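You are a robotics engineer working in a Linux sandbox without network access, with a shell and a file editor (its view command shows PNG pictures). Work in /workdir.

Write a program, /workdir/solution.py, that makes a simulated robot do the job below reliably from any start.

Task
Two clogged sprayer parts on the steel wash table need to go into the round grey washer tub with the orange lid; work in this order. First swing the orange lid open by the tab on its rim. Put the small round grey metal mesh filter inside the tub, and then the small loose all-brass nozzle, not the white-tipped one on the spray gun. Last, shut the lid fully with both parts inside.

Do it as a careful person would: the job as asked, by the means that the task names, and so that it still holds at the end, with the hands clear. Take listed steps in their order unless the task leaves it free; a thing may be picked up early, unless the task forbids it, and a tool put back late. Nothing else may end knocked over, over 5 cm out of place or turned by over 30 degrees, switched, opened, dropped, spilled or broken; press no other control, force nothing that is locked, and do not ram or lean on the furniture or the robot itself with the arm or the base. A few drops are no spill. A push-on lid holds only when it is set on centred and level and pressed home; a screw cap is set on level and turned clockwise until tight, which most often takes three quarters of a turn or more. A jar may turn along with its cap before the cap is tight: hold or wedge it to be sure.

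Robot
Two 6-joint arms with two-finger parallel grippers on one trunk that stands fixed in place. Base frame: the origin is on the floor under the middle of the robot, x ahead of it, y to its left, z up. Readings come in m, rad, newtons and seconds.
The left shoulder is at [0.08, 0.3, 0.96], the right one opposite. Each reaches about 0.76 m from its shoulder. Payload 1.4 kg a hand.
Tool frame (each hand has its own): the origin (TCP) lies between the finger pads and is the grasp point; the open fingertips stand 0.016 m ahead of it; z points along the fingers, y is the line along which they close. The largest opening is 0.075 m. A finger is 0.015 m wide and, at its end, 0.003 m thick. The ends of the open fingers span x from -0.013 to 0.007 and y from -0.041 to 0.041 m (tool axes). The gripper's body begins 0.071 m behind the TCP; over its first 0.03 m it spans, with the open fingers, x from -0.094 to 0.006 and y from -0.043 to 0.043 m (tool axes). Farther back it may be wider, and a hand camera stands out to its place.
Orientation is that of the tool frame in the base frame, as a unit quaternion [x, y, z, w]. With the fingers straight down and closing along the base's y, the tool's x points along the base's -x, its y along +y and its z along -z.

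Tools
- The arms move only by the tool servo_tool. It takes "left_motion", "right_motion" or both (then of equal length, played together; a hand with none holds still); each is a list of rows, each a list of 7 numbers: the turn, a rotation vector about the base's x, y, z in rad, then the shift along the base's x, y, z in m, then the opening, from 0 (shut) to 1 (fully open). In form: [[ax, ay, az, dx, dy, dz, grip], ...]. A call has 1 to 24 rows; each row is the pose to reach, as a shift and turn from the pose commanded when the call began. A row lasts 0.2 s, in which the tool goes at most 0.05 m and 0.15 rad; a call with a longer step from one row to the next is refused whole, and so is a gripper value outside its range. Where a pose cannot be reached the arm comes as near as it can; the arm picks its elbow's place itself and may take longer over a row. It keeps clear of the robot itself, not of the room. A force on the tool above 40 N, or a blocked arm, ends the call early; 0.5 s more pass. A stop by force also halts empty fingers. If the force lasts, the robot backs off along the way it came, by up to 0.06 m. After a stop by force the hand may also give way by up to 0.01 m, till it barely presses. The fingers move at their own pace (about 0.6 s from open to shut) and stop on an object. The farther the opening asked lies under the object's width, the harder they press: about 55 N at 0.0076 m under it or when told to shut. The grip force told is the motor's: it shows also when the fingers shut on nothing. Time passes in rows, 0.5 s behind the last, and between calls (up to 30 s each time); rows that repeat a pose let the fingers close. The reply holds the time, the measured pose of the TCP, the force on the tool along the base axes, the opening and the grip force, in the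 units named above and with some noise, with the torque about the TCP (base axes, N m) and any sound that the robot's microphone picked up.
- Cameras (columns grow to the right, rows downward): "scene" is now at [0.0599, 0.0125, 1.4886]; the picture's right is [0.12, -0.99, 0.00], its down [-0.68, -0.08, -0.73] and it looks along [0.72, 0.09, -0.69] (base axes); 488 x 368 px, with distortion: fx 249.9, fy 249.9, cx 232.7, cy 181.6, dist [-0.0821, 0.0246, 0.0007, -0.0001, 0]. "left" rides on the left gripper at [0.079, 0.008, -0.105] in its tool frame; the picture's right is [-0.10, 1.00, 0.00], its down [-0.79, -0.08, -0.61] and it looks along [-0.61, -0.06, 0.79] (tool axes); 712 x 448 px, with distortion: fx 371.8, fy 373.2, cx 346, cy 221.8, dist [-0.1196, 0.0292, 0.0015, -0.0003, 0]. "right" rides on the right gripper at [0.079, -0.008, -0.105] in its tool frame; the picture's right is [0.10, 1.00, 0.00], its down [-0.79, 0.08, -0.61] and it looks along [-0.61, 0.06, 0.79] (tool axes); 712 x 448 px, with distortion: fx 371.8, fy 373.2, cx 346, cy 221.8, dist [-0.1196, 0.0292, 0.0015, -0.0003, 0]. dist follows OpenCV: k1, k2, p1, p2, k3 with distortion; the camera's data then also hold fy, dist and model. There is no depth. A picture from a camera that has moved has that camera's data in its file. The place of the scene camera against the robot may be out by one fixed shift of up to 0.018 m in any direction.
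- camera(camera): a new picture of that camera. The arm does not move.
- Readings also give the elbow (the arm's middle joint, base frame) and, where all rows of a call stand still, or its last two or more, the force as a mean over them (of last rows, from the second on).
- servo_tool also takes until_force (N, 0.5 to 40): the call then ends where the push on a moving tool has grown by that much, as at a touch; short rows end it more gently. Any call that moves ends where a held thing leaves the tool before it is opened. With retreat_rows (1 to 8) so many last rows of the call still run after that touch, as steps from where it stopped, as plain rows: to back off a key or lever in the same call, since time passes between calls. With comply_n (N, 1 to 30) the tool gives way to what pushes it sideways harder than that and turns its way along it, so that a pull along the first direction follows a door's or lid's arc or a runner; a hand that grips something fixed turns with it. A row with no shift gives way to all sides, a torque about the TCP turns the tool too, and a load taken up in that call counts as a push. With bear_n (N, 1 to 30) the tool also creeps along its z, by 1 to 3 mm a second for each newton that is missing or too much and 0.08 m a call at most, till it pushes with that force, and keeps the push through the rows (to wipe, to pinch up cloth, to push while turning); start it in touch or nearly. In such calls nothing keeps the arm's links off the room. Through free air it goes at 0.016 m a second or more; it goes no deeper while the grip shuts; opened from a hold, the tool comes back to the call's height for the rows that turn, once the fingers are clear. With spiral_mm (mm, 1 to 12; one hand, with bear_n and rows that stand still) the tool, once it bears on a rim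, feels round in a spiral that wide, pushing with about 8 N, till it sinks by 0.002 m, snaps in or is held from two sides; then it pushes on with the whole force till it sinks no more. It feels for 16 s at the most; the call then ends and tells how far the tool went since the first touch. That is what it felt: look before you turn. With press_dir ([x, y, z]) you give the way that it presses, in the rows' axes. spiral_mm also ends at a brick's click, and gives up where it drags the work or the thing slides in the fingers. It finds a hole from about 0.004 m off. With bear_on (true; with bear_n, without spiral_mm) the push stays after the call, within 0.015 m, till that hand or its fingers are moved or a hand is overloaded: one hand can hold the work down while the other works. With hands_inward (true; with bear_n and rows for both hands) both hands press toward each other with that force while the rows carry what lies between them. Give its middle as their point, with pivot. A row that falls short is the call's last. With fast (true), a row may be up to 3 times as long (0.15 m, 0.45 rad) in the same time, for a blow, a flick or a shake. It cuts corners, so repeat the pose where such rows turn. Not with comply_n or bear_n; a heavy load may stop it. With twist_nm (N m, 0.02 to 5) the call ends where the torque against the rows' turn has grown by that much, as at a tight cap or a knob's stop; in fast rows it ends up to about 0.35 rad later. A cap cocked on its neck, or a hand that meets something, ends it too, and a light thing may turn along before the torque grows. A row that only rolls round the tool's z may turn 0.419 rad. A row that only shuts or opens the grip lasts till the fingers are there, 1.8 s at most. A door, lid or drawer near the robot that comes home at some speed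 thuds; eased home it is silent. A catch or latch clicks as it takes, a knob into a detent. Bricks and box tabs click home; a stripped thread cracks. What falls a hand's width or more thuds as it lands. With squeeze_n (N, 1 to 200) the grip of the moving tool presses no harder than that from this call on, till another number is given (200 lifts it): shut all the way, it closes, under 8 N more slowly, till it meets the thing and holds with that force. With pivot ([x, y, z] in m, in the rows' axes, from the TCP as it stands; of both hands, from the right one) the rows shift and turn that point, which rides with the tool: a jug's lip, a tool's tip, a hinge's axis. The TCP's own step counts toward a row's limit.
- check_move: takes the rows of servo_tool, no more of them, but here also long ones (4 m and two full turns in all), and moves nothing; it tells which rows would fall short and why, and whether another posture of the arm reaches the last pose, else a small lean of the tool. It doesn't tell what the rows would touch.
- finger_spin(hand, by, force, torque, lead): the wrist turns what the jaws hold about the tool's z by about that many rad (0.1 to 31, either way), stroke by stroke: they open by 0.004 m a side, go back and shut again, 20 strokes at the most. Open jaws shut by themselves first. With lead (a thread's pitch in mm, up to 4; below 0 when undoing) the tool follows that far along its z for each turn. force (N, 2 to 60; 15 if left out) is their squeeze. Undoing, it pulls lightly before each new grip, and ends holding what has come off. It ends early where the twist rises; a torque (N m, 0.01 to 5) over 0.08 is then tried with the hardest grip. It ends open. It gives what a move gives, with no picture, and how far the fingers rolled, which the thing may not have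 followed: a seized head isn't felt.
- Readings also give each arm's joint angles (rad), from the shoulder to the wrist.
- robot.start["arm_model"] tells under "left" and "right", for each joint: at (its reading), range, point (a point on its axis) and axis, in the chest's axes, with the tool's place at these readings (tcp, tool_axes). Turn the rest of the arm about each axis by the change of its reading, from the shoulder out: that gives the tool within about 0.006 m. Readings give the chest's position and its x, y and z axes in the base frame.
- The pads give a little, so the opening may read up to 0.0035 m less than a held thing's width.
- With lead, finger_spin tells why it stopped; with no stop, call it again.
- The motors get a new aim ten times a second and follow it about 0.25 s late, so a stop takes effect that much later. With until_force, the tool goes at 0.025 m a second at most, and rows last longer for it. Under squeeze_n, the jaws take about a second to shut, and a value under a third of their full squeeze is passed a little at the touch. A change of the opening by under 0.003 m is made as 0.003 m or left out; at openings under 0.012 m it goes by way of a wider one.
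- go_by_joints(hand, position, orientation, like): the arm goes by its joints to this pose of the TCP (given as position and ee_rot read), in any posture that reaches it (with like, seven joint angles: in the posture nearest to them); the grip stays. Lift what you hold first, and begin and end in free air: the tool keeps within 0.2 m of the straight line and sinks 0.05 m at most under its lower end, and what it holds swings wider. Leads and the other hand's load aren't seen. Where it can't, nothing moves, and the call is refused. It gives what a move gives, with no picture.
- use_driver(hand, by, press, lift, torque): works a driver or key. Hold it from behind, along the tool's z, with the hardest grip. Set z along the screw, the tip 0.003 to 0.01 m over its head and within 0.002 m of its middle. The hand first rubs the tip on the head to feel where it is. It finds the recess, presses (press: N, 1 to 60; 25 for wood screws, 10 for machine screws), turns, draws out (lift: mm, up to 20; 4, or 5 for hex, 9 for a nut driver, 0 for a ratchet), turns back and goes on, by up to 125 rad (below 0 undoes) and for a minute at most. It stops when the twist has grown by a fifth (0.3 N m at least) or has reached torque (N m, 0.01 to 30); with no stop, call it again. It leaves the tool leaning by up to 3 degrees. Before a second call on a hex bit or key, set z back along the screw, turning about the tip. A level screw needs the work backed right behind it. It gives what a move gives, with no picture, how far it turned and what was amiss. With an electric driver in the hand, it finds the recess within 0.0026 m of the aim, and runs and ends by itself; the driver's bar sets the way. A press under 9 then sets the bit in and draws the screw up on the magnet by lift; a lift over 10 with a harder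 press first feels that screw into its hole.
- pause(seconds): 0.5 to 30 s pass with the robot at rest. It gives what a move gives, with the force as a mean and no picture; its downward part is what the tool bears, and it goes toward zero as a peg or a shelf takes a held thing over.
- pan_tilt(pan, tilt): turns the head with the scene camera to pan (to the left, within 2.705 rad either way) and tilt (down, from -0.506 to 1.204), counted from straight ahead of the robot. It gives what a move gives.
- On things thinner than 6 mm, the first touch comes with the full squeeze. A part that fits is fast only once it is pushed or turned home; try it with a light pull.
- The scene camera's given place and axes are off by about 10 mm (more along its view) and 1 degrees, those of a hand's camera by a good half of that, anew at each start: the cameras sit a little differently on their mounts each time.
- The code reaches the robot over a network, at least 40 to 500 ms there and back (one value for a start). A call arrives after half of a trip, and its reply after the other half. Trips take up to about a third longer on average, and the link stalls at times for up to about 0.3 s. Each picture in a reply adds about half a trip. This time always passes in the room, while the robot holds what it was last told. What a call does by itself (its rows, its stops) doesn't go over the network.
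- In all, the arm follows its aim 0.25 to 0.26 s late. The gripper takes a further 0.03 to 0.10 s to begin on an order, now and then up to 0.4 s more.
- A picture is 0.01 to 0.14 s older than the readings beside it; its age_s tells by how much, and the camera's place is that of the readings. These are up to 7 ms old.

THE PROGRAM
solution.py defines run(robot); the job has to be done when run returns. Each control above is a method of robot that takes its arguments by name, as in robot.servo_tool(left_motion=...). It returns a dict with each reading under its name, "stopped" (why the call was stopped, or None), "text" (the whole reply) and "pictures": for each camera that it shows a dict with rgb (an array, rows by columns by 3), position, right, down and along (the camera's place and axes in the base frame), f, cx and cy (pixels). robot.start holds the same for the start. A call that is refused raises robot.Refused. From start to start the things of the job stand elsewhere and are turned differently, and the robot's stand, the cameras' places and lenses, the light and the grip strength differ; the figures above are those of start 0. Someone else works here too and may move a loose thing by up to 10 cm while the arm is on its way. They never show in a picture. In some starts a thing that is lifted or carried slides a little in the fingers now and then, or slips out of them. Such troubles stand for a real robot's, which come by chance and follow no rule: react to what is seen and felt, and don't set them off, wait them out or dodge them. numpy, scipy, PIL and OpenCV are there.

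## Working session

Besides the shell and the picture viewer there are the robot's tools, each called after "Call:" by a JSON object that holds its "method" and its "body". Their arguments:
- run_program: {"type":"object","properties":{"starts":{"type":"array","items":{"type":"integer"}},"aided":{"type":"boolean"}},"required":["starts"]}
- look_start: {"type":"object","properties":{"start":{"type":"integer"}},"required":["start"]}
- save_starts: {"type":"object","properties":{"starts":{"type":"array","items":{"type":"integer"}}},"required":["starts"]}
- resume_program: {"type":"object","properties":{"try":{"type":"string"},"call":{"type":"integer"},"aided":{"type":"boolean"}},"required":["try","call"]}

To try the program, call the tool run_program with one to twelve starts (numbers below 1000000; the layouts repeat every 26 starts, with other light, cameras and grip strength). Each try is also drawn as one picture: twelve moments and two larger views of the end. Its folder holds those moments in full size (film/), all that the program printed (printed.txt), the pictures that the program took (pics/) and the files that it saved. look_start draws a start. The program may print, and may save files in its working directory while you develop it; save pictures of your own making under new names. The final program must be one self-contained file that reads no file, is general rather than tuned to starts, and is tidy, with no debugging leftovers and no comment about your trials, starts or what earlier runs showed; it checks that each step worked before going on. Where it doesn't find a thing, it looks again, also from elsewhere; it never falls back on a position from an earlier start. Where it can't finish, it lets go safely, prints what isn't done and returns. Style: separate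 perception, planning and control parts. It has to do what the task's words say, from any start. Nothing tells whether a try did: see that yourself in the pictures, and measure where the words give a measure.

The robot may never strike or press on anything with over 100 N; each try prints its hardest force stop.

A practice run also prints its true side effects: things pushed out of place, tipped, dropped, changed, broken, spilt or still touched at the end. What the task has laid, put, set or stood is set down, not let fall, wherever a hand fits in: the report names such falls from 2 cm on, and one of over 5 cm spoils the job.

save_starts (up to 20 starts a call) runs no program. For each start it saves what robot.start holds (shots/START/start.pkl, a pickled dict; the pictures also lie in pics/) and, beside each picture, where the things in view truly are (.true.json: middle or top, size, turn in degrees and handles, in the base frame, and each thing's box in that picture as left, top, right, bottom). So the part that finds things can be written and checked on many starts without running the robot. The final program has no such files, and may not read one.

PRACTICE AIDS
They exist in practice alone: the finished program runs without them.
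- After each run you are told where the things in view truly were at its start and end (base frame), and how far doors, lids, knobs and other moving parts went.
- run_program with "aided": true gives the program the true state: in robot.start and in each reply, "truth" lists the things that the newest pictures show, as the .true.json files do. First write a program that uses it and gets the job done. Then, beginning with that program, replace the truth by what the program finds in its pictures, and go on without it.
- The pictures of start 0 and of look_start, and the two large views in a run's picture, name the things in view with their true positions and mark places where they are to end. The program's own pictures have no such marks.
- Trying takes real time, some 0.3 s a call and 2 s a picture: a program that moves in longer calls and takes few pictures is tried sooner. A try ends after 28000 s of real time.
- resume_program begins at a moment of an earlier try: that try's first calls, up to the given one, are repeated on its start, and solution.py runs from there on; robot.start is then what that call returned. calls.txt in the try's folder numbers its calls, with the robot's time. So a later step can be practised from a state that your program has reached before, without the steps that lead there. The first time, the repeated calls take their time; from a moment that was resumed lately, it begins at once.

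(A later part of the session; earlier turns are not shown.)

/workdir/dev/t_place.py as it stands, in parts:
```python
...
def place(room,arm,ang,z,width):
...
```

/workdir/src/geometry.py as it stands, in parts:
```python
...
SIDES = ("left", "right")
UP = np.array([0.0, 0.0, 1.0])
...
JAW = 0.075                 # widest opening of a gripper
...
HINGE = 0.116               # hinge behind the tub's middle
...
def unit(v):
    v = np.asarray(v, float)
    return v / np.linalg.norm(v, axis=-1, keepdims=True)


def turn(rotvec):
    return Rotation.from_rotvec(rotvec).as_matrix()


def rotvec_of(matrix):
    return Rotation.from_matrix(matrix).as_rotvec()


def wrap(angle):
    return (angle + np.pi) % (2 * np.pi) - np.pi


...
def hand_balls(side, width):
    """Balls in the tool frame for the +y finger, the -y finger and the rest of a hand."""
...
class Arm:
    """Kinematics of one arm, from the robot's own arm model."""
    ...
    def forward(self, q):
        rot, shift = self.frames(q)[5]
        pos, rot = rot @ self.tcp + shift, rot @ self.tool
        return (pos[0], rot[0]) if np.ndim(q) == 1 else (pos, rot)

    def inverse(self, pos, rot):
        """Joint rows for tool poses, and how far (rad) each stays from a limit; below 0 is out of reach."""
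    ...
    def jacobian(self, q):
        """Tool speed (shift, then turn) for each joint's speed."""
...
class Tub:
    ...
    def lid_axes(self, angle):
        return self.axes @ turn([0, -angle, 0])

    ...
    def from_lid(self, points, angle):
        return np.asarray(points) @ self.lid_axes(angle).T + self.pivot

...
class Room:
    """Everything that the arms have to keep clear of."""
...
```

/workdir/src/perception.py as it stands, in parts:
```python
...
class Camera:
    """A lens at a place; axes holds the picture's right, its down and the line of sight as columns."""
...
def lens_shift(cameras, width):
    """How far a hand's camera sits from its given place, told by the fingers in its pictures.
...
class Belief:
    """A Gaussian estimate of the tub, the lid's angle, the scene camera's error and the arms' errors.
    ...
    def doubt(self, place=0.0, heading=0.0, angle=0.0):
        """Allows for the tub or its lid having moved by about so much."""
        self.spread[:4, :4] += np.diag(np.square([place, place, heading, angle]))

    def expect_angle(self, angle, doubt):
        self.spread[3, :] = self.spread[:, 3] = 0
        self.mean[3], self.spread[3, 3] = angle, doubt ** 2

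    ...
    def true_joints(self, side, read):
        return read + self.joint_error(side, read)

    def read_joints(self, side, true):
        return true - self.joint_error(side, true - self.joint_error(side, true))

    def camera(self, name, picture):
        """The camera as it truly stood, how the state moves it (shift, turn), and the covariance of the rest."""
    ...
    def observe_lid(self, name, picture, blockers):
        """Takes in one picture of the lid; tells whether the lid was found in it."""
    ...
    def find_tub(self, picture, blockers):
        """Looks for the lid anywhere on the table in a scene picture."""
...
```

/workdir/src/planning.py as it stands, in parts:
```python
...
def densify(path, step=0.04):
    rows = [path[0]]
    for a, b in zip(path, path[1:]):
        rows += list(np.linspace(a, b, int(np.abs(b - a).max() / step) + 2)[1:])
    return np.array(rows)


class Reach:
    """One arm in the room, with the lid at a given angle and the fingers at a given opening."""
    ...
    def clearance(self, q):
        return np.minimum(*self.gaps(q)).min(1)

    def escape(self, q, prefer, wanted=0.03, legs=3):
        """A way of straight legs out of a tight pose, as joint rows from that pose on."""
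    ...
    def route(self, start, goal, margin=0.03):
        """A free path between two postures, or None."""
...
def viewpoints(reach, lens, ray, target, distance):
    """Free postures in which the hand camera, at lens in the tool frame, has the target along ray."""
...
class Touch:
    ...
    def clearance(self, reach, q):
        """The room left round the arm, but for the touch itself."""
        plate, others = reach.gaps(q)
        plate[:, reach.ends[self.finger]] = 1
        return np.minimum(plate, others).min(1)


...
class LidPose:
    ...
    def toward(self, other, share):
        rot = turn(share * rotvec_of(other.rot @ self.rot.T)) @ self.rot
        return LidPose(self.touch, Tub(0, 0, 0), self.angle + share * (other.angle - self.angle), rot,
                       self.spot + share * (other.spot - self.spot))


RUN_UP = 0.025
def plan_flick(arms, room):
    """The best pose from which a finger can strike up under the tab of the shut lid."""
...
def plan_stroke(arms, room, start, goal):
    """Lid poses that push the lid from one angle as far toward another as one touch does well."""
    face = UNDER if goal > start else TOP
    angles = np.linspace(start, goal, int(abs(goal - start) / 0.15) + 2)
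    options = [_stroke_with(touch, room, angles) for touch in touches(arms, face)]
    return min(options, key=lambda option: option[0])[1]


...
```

```bash
cd /workdir/src; cat > control.py <<'E'


# ---------------------------------------------------------------------------
# Control: leading the arms through planned postures
# ---------------------------------------------------------------------------

class Rig:
    """Sends paths to the servo and keeps track of where each hand was told to be.

    Postures are true ones: the belief turns them into motor readings, and a trim makes up for sag."""

    def __init__(self, robot, arms, belief):
        self.robot, self.arms, self.belief = robot, arms, belief
        self.reading = robot.start
        self.aims = {side: self.read_pose(side) for side in SIDES}
        self.grips = {side: 1.0 for side in SIDES}
        self.trims = {side: np.zeros(6) for side in SIDES}
        self.clicks = 0

    def read_pose(self, side):
        return (np.array(self.reading[side + "_position"], float),
                Rotation.from_quat(self.reading[side + "_ee_rot"]).as_matrix())

    def joints(self, side):
        return self.belief.true_joints(side, np.array(self.reading[side + "_joint angles"], float)[Arm.JOINTS])

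    def pose(self, side):
        return self.arms[side].forward(self.joints(side))

    def width(self, side):
        return float(self.reading[side + "_width"])

    def aim_for(self, side, q):
        return self.arms[side].forward(self.belief.read_joints(side, q) + self.trims[side])

    def send(self, side, poses, **options):
        """Plays tool poses as rows; tells whether they ran to their end."""
        for first in range(0, len(poses), 24):
            batch = poses[first:first + 24]
            pos, rot = self.aims[side]
            rows = [[*rotvec_of(r @ rot.T).tolist(), *(p - pos).tolist(), self.grips[side]] for p, r in batch]
            self.reading = self.robot.servo_tool(**{side + "_motion": rows}, **options)
            self.clicks += sum(line.startswith("heard") and "click" in line for line in self.reading["text"].split("\n"))
            if self.reading["stopped"]:
                self.aims = {s: self.read_pose(s) for s in SIDES}
                return False
            self.aims[side] = batch[-1]
        return True

    def rows(self, side, path, step, start=None):
        """Poses at most step metres apart, from the present aim through the postures of path."""
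        arm, start = self.arms[side], start or self.aims[side]
        motors = [self.belief.read_joints(side, q) + self.trims[side] for q in path]
        pos, rot = arm.forward(densify([arm.inverse(*start)[0], *motors], 0.004))
        pos[0], rot[0] = start
        turns = np.linalg.norm(rotvec_of(rot[1:] @ rot[:-1].transpose(0, 2, 1)), axis=1)
        gone = np.r_[0, np.cumsum(np.maximum(np.linalg.norm(np.diff(pos, axis=0), axis=1), turns * 0.32))]
        marks = np.searchsorted(gone, np.linspace(0, gone[-1], int(gone[-1] / step) + 2)[1:]).clip(1, len(pos) - 1)
        marks[-1] = len(pos) - 1
        return [(pos[k], rot[k]) for k in marks]

    def follow(self, side, path, step=0.04, **options):
        return self.send(side, self.rows(side, path, step), **options)

    def miss(self, side, q):
        """How far the hand is from a posture, counting its turn at a finger's length."""
        (pos, rot), (goal, goal_rot) = self.pose(side), self.arms[side].forward(q)
        return math.hypot(np.linalg.norm(pos - goal), 0.06 * np.linalg.norm(rotvec_of(rot @ goal_rot.T)))

    def learn(self, side, q, gain=0.8):
        """Trims the aim by what the joints fall short of a posture."""
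        limit = np.array([0.04, 0.05, 0.05, 0.12, 0.12, 0.08])
        self.trims[side] = np.clip(self.trims[side] + gain * (q - self.joints(side)), -limit, limit)

    def settle(self, side, q, tolerance=0.002, tries=3):
        """Goes to a near posture and trims the aim until the readings agree with it."""
        self.follow(side, [q], 0.015)
        for _ in range(tries):
            if self.miss(side, q) <= tolerance:
                break
            self.learn(side, q)
            self.follow(side, [q], 0.015)
        return self.miss(side, q)

    def set_grip(self, side, width, **options):
        self.grips[side] = float(np.clip(width / JAW, 0, 1))
        return self.send(side, [self.aims[side]], **options)

    def picture(self, camera):
        return self.robot.camera(camera=camera)["pictures"][camera]
E
cat > job.py <<'E'


# ---------------------------------------------------------------------------
# The job
# ---------------------------------------------------------------------------

class Stuck(Exception):
    """A step can't be carried out."""


class Worker:
    """Moving about and looking: what all steps of the job share."""

    def __init__(self, robot):
        self.robot = robot
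        self.arms = {side: Arm(robot.start, side) for side in SIDES}
        self.belief = Belief(self.arms)
        self.rig = Rig(robot, self.arms, self.belief)
        self.foamer = None
        self.parked = set()

    @property
    def room(self):
        return Room(self.belief.tub, self.foamer)

    def reach(self, side, width=None, **more):
        return Reach(self.arms[side], self.room, self.belief.angle, self.rig.width(side) if width is None else width, **more)

    def rest_posture(self, side):
        out = 1 if side == "left" else -1
        rot = turn(UP * out * 0.27) @ turn([0, -0.9, 0]) @ np.diag([-1.0, 1.0, -1.0])
        return self.arms[side].inverse(np.array([0.42, out * 0.40, 1.10]), rot)[0]

    def travel(self, side, goal, reach=None):
        """Takes a hand through free air to a posture, after the other one has made room."""
        for other in SIDES:
            if other != side:
                self.park(other)
        path = (reach or self.reach(side)).route(self.rig.joints(side), goal)
        if path is None:
            raise Stuck("no free way for the %s arm" % side)
        self.parked.discard(side)
        self.rig.trims[side] = np.zeros(6)
        if not self.rig.follow(side, path[1:]):
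            raise Stuck("the %s arm met something" % side)

    def park(self, side):
        if side not in self.parked:
            self.withdraw(side)
            path = self.reach(side).route(self.rig.joints(side), self.rest_posture(side))
            if path is None:
                raise Stuck("no free way for the %s arm" % side)
            self.rig.trims[side] = np.zeros(6)
            self.rig.follow(side, path[1:])
            self.parked.add(side)

    def withdraw(self, side, **more):
        """Backs a hand out of a tight place."""
        reach, q = self.reach(side, **more), self.rig.joints(side)
        if reach.clearance(q)[0] < 0.025:
            self.rig.follow(side, reach.escape(q, 0.5 * UP - self.rig.pose(side)[1][:, 2])[1:], 0.015)

    def blockers(self, camera):
        """Balls for those parts of the arms that may hide something from a camera."""
        balls = []
        for side in SIDES:
            hand = np.vstack(hand_balls(side, self.rig.width(side)))
            hand = hand[hand[:, 2] > -0.09] if side == camera else hand
            middles, radii = self.arms[side].balls(self.rig.joints(side), hand)
            balls.append(np.c_[middles[0], radii + (0.003 if side == camera else 0.012)][:len(hand) if side == camera else None])
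        return np.vstack(balls)

    def see_lid(self, camera):
        return self.belief.observe_lid(camera, self.rig.picture(camera), self.blockers(camera))

    def get_ready(self):
        """Raises both hands, finds the tub, and learns the errors of the arms and their cameras."""
        for side in SIDES:
            pos, rot = self.rig.pose(side)
            self.rig.follow(side, [self.arms[side].inverse(pos + 0.06 * UP, rot)[0], self.rest_posture(side)])
            self.rig.set_grip(side, JAW)
            self.parked.add(side)
            pos, rot = self.rig.read_pose(side)
            given = Camera(self.rig.picture(side))
            lens, axes = rot.T @ (given.place - pos), rot.T @ given.axes
            views = [Camera(picture, lens, axes) for picture in (self.robot.start["pictures"][side], given.picture)]
            self.belief.mounts[side] = (lens, axes, lens_shift(views, self.rig.width(side)))
        self.robot.pan_tilt(pan=0.0, tilt=0.78)
        if not self.belief.find_tub(self.rig.picture("scene"), self.blockers("scene")):
            raise Stuck("the tub wasn't found")
        self.find_foamer()
        for side in SIDES:
            self.survey_lid(side, 2)

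    def view_of(self, side, target, distance, steep=2.0, unlike=()):
        """A posture that has the target in the open half of the hand camera's picture."""
        lens, axes, _ = self.belief.mounts[side]
        q, sights = viewpoints(self.reach(side), lens, axes @ [0, -0.31, 1], target, distance)
        if not len(q):
            return None
        cost = steep * sights[:, 2] + 0.3 * np.linalg.norm(q - self.rig.joints(side), axis=1)
        for other in unlike:
            cost -= np.minimum(np.linalg.norm(q - other, axis=1), 1.8)
        return q[np.argmin(cost)]

    def survey_lid(self, side, views=1):
        """Looks at the whole lid with a hand's camera; tells whether it was found."""
        tried, found = [], 0
        while found < views and len(tried) < views + 2:
            middle = self.belief.tub.from_lid([HINGE + 0.01, 0, 0], self.belief.angle)
            q = self.view_of(side, middle, 0.32, unlike=tried)
            if q is None:
                break
            self.travel(side, q)
            tried.append(q)
            found += self.see_lid(side)
        return found > 0


class LidWork:
    """Opening and shutting the lid."""

    OPEN = math.radians(88)
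    AJAR = math.radians(2.5)

    def __init__(self, worker):
        self.worker, self.rig, self.belief = worker, worker.rig, worker.belief

    def way_out(self, pose, off):
        """Postures from just off a touch of the lid out into free air."""
        tub, touch = self.belief.tub, pose.touch
        away = 0.3 * touch.face * tub.lid_axes(pose.angle)[:, 2] + 0.4 * UP - pose.pose(tub)[1][:, 2]
        return self.worker.reach(touch.arm.side, touch.width).escape(pose.joints(tub, off), away)

    def approach(self, pose, off):
        """Brings a finger to just off the lid, guided by the hand's camera."""
        side = pose.touch.arm.side
        self.worker.withdraw(side)
        self.rig.set_grip(side, pose.touch.width)
        self.worker.travel(side, self.way_out(pose, off)[-1])
        self.worker.see_lid(side)
        way = self.way_out(pose, off)
        self.rig.settle(side, way[-1], 0.003)
        self.rig.follow(side, way[-2::-1], 0.012)
        if self.worker.see_lid(side):
            self.rig.settle(side, pose.joints(self.belief.tub, off))

    def flick(self, pose, height):
        """Strikes up under the tab: the tub is too light to stay put under a slow pull against the catch."""
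        side, tub = pose.touch.arm.side, self.belief.tub
        pos, rot = low = self.rig.aims[side]
        high = (pos + height * UP - 0.1 * height * tub.axes[:, 0], rot)
        self.rig.send(side, [high], fast=True)
        self.rig.follow(side, [pose.joints(tub, RUN_UP)], 0.015)
        self.belief.doubt(place=0.004, heading=0.03)
        self.belief.expect_angle(0.05, 0.15)
        return self.worker.see_lid(side)

    def stroke(self, poses):
        """Pushes the lid along its arc, making up for what the soft arm gives way."""
        side = poses[0].touch.arm.side
        self.approach(poses[0], 0.012)
        unloaded = self.rig.trims[side].copy()
        tub = self.belief.tub
        for a, b in zip(poses, poses[1:]):
            path = [a.toward(b, share).joints(tub) for share in (0.33, 0.67, 1.0)]
            if not self.rig.follow(side, path, 0.012):
                break
            self.rig.learn(side, path[-1], 0.6)
        return unloaded

    def leave(self, pose, unloaded):
        side = pose.touch.arm.side
        self.belief.expect_angle(pose.angle, 0.12)
        self.belief.doubt(place=0.004, heading=0.03)
        self.rig.trims[side] = unloaded
        self.rig.follow(side, self.way_out(pose, 0.012), 0.012)
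        self.worker.see_lid(side)
E
cat > ../dev/wrap.py <<'E'


import pickle, time, traceback
LOG = []
TRUE = {}
class Proxy:
    def __init__(self, robot):
        self._r = robot; self.start = robot.start; self.Refused = robot.Refused; self.n = 0; self._take(robot.start)
    def _take(self, r):
        t = r.get("truth"); t = t["things"] if isinstance(t, dict) else t
        TRUE.update({x["name"]: x for x in t or []}); TRUE["fresh"] = [x["name"] for x in t or []]
    def __getattr__(self, name):
        def call(**kw):
            r = getattr(self._r, name)(**kw); self.n += 1; self._take(r)
            LOG.append(dict(n=self.n, name=name, kw=kw, reply=r))
            extra = [l[:150] for l in r["text"].split("\n") if l.startswith(("heard", "stopped")) or "short" in l]
            if extra: say("   !", extra)
            return r
        return call
def say(*a):
    LOG.append(dict(name="say", text=" ".join(str(x) for x in a)))
def true_tub():
    l = TRUE.get("pad washer lid")
    if not l: return np.zeros(4)
    a = np.array(l["axis"]); u = unit(np.cross(UP, a)); P = np.array(l["pivot"])
    return np.r_[(P + HINGE * u)[:2], math.atan2(u[1], u[0]), math.radians(l["now"])]
_observe = Belief.observe_lid
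def observe(self, name, picture, blockers):
    before = (self.mean.copy(), self.spread.copy(), dict(self.mounts)); self.quality = ()
    ok = _observe(self, name, picture, blockers); t = true_tub(); d = self.mean[:4] - t
    LOG.append(dict(name="lid", cam=name, picture=picture, blockers=blockers, before=before, after=self.mean.copy(), ok=ok, true=t))
    say("   lid", name, ok, np.round(self.quality).astype(int), "angle %.1f+-%.1f" % (math.degrees(self.angle), math.degrees(self.spread[3, 3] ** .5)),
        "true" if "pad washer lid" in TRUE["fresh"] else "old", np.round(t * [1, 1, 57.3, 57.3], 3), "err", np.round([d[0] * 1000, d[1] * 1000, wrap(d[2]) * 57.3], 1))
    return ok
Belief.observe_lid = observe
def run(robot):
    np.set_printoptions(suppress=True, linewidth=200)
    try:
        main(Proxy(robot))
    except Exception:
        print(traceback.format_exc()[-700:])
    finally:
        pickle.dump(LOG, open("log.pkl", "wb"))
        n = 0; lines = []
        for e in LOG:
            n = e.get("n", n)
            if e["name"] == "say": lines.append("%3d %s" % (n, e["text"]))
        open("notes.txt", "w").write("\n".join(lines) + "\n")
E
cat > ../dev/exp7.py <<'E'

def _foamer(self): self.foamer = np.array(TRUE["forty degree nozzle"]["centre"][:2]) + [0.23, 0.185]
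Worker.find_foamer = _foamer
def main(robot):
    w = Worker(robot); w.get_ready(); L = LidWork(w); rig = w.rig; B = w.belief
    pose = plan_flick(w.arms, w.room); side = pose.touch.arm.side; say("flick", side, pose.cost, pose.spot, pose.pose(B.tub)[1][:, 2].round(2))
    L.approach(pose, RUN_UP)
    for h in (0.06, 0.075, 0.09, 0.11, 0.13):
        say("miss", rig.settle(side, pose.joints(B.tub, RUN_UP)), "height", h); L.flick(pose, h); w.see_lid("scene")
        if B.angle > 0.05: break
    else: return
    P = plan_stroke(w.arms, w.room, B.angle, L.OPEN); say("open", P[0].touch.arm.side, P[0].touch.finger, P[-1].cost, math.degrees(P[-1].angle))
    un = L.stroke(P); side = P[0].touch.arm.side; say("trim", rig.trims[side].round(3), rig.miss(side, P[-1].joints(B.tub))); L.leave(P[-1], un); w.park(side); w.see_lid("scene")
    for side in SIDES:
        tried = []
        for tgt, d, steep in ((B.tub.middle + 0.84 * UP, 0.3, 4), (B.tub.from_lid([HINGE, 0, -0.04], B.angle), 0.28, 0), (B.tub.from_lid([HINGE, 0, -0.04], B.angle), 0.28, 0)):
            q = w.view_of(side, tgt, d, steep, tried)
            if q is not None: w.travel(side, q); w.see_lid(side); tried.append(q)
    P = plan_stroke(w.arms, w.room, B.angle, L.AJAR); side = P[0].touch.arm.side; say("shut", side, P[0].touch.finger, P[-1].cost, math.degrees(P[-1].angle), P[-1].spot, P[-1].pose(B.tub)[1][:, 2].round(2))
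    un = L.stroke(P); B.expect_angle(L.AJAR, 0.05); w.see_lid("scene")
    arm = w.arms[side]; q = rig.joints(side); J = arm.jacobian(q); nib = rig.pose(side)[1] @ P[-1].touch.nib
    give = J.T @ np.r_[-UP, np.cross(nib, -UP)] / arm.STIFFNESS; say("mm per N", (J @ give)[:3] * 1000)
    for F in (10, 15, 20, 25, 30):
        if rig.clicks: break
        down = rig.rows(side, [q + F * give], 0.03)
        rig.send(side, down + [down[-1]] * 2 + rig.rows(side, [q], 0.04, down[-1])); say("press", F, rig.clicks); w.see_lid("scene")
    L.leave(P[-1], un); w.park(side); w.see_lid("scene")
E
cat > /workdir/dev/build.sh <<'E'
#!/bin/bash
cd /workdir; cat src/geometry.py src/perception.py src/planning.py src/control.py src/job.py "$@" > solution.py; python3 -c "import solution"
E
chmod +x /workdir/dev/build.sh; cd /workdir; dev/build.sh dev/wrap.py dev/exp7.py
```

```text
(no output)
```

Call:
{"method": "run_program", "body": {"starts": [3,6,1], "aided": true}}

```text
start 3: the program ran to its end; ended at 161 s after 109 calls; force stops 0; side effects: none; picture: runs/012_start3/film.png
truly, at the start (base frame, m): pad washer lid middle [0.56, -0.012, 0.917], turned to -0.0 degrees (shut 0.0, open 95.0); foam cannon mesh filter middle [0.437, -0.261, 0.808], turned -35.0 degrees; pad washer middle [0.561, -0.019, 0.855], turned -170.0 degrees; clogged brass nozzle middle [0.463, 0.166, 0.817], turned -62.0 degrees; air blow gun middle [0.6, 0.352, 0.812], turned 61.0 degrees; wash sponge middle [0.5, -0.43, 0.817]; air blow gun trigger middle [0.562, 0.345, 0.812], turned to -0.0 degrees (shut 0.0, open 18.0); forty degree nozzle middle [0.64, -0.235, 0.816], turned 90.0 degrees; pad washer crank middle [0.525, -0.023, 0.945], turned to -0.0 degrees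 (shut 0.0, open 360.0); spray gun trigger middle [0.584, -0.568, 0.816], turned to -0.0 degrees (shut 0.0, open 18.0); spray gun middle [0.577, -0.445, 0.816], turned 86.0 degrees
truly, at the end (base frame, m): pad washer lid middle [0.556, -0.012, 0.917], turned to -0.0 degrees (shut 0.0, open 95.0); foam cannon mesh filter middle [0.437, -0.261, 0.808], turned -35.0 degrees; pad washer middle [0.558, -0.02, 0.855], turned -168.0 degrees; wash sponge middle [0.5, -0.43, 0.817]; air blow gun middle [0.6, 0.352, 0.812], turned 61.0 degrees; air blow gun trigger middle [0.562, 0.345, 0.812], turned to -0.0 degrees (shut 0.0, open 18.0); spray gun trigger middle [0.584, -0.568, 0.816], turned to -0.0 degrees (shut 0.0, open 18.0); spray gun middle [0.577, -0.445, 0.816], turned 86.0 degrees; forty degree nozzle middle [0.64, -0.235, 0.816], turned 90.0 degrees; pad washer crank middle [0.521, -0.024, 0.945], turned to -0.3 degrees (shut 0.0, open 360.0)
truly, parts that move: pad washer lid turns from 0 (shut) to 95 (open) degrees: -0 at the start, -0 to 88.1 on the way, -0 at the end; air blow gun trigger turns from 0 (shut) to 18 (open) degrees: -0 at the start, -0 to -0 on the way, -0 at the end; pad washer crank turns from 0 (shut) to 360 (open) degrees: -0 at the start, -0.6 to 0.3 on the way, -0.3 at the end; spray gun trigger turns from 0 (shut) to 18 (open) degrees: -0 at the start, -0 to -0 on the way, -0 at the end; foamer vent button slides from 0 (shut) to 3 (open) mm: -0 at the start, -0 to -0 on the way, -0 at the end; foamer pump slides from 0 (shut) to 55 (open) mm: -0 at the start, -0 to -0 on the way, -0 at the end; foamer thumb trigger slides from 0 (shut) to 3 (open) mm: -0 at the start, -0 to -0 on the way, -0 at the end; sprung scrubbing wheel slides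 from 0 (shut) to 24 (open) mm: -0 at the start, -0 to -0 on the way, -0 at the end

start 6: the program ran to its end; ended at 176 s after 98 calls; force stops 0; side effects: none; picture: runs/012_start6/film.png
truly, at the start (base frame, m): pad washer lid middle [0.518, 0.018, 0.917], turned to -0.0 degrees (shut 0.0, open 95.0); foam cannon mesh filter middle [0.399, -0.181, 0.808], turned 76.0 degrees; pad washer middle [0.525, 0.022, 0.855], turned -61.0 degrees; clogged brass nozzle middle [0.429, 0.293, 0.817], turned -171.0 degrees; wash sponge middle [0.45, -0.38, 0.817]; air blow gun middle [0.55, 0.402, 0.812], turned 61.0 degrees; air blow gun trigger middle [0.512, 0.395, 0.812], turned to -0.0 degrees (shut 0.0, open 18.0); forty degree nozzle middle [0.59, -0.185, 0.816], turned 90.0 degrees; spray gun trigger middle [0.534, -0.518, 0.816], turned to -0.0 degrees (shut 0.0, open 18.0); spray gun middle [0.527, -0.395, 0.816], turned 86.0 degrees; pad washer crank middle [0.541, -0.011, 0.945], turned to -0.0 degrees (shut 0.0, open 360.0); microfiber towel middle [0.825, 0.34, 0.803], its own corners [[0.911, 0.253, 0.801], [0.912, 0.26, 0.803], [0.907, 0.259, 0.804], [0.903, 0.257, 0.806]], 27% lying open
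truly, at the end (base frame, m): pad washer lid middle [0.518, 0.018, 0.917], turned to -0.0 degrees (shut 0.0, open 95.0); foam cannon mesh filter middle [0.399, -0.181, 0.808], turned 76.0 degrees; pad washer middle [0.525, 0.022, 0.855], turned -61.0 degrees; wash sponge middle [0.45, -0.38, 0.817]; air blow gun middle [0.55, 0.402, 0.812], turned 61.0 degrees; air blow gun trigger middle [0.512, 0.395, 0.812], turned to -0.0 degrees (shut 0.0, open 18.0); spray gun trigger middle [0.534, -0.518, 0.816], turned to -0.0 degrees (shut 0.0, open 18.0); spray gun middle [0.527, -0.395, 0.816], turned 86.0 degrees; forty degree nozzle middle [0.59, -0.185, 0.816], turned 90.0 degrees; pad washer crank middle [0.541, -0.011, 0.945], turned to 0.5 degrees (shut 0.0, open 360.0)
truly, parts that move: pad washer lid turns from 0 (shut) to 95 (open) degrees: -0 at the start, -0 to 88.4 on the way, -0 at the end; air blow gun trigger turns from 0 (shut) to 18 (open) degrees: -0 at the start, -0 to -0 on the way, -0 at the end; spray gun trigger turns from 0 (shut) to 18 (open) degrees: -0 at the start, -0 to -0 on the way, -0 at the end; pad washer crank turns from 0 (shut) to 360 (open) degrees: -0 at the start, -0.2 to 1 on the way, 0.5 at the end; foamer vent button slides from 0 (shut) to 3 (open) mm: -0 at the start, -0 to -0 on the way, -0 at the end; foamer pump slides from 0 (shut) to 55 (open) mm: -0 at the start, -0 to -0 on the way, -0 at the end; foamer thumb trigger slides from 0 (shut) to 3 (open) mm: -0 at the start, -0 to -0 on the way, -0 at the end; sprung scrubbing wheel slides from 0 (shut) to 24 (open) mm: -0 at the start, -0 to -0 on the way, -0 at the end

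start 1: the program ran to its end; ended at 156 s after 98 calls; force stops 0; side effects: none; picture: runs/012_start1/film.png
truly, at the start (base frame, m): pad washer lid middle [0.528, 0.068, 0.917], turned to -0.0 degrees (shut 0.0, open 95.0); foam cannon mesh filter middle [0.435, -0.124, 0.808], turned -81.0 degrees; pad washer middle [0.521, 0.066, 0.855], turned 105.0 degrees; clogged brass nozzle middle [0.469, 0.264, 0.817], turned 89.0 degrees; wash sponge middle [0.45, -0.38, 0.817]; air blow gun middle [0.55, 0.402, 0.812], turned 61.0 degrees; air blow gun trigger middle [0.512, 0.395, 0.812], turned to -0.0 degrees (shut 0.0, open 18.0); pad washer crank middle [0.513, 0.102, 0.945], turned to -0.0 degrees (shut 0.0, open 360.0); forty degree nozzle middle [0.59, -0.185, 0.816], turned 90.0 degrees; spray gun trigger middle [0.534, -0.518, 0.816], turned to -0.0 degrees (shut 0.0, open 18.0); spray gun middle [0.527, -0.395, 0.816], turned 86.0 degrees; microfiber towel middle [0.825, 0.34, 0.803], its own corners [[0.911, 0.253, 0.801], [0.912, 0.26, 0.803], [0.907, 0.259, 0.804], [0.903, 0.257, 0.806]], 27% lying open
truly, at the end (base frame, m): pad washer lid middle [0.528, 0.068, 0.917], turned to -0.0 degrees (shut 0.0, open 95.0); pad washer middle [0.521, 0.066, 0.855], turned 105.0 degrees; wash sponge middle [0.45, -0.38, 0.817]; air blow gun middle [0.55, 0.402, 0.812], turned 61.0 degrees; air blow gun trigger middle [0.512, 0.395, 0.812], turned to -0.0 degrees (shut 0.0, open 18.0); spray gun trigger middle [0.534, -0.518, 0.816], turned to -0.0 degrees (shut 0.0, open 18.0); spray gun middle [0.527, -0.395, 0.816], turned 86.0 degrees; pad washer crank middle [0.513, 0.102, 0.945], turned to 0.4 degrees (shut 0.0, open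 360.0); forty degree nozzle middle [0.59, -0.185, 0.816], turned 90.0 degrees
truly, parts that move: pad washer lid turns from 0 (shut) to 95 (open) degrees: -0 at the start, -0 to 87.6 on the way, -0 at the end; air blow gun trigger turns from 0 (shut) to 18 (open) degrees: -0 at the start, -0 to -0 on the way, -0 at the end; pad washer crank turns from 0 (shut) to 360 (open) degrees: -0 at the start, -0 to 0.9 on the way, 0.4 at the end; spray gun trigger turns from 0 (shut) to 18 (open) degrees: -0 at the start, -0 to -0 on the way, -0 at the end; foamer vent button slides from 0 (shut) to 3 (open) mm: -0 at the start, -0 to -0 on the way, -0 at the end; foamer pump slides from 0 (shut) to 55 (open) mm: -0 at the start, -0 to -0 on the way, -0 at the end; foamer thumb trigger slides from 0 (shut) to 3 (open) mm: -0 at the start, -0 to -0 on the way, -0 at the end; sprung scrubbing wheel slides from 0 (shut) to 24 (open) mm: -0 at the start, -0 to -0 on the way, -0 at the end
```

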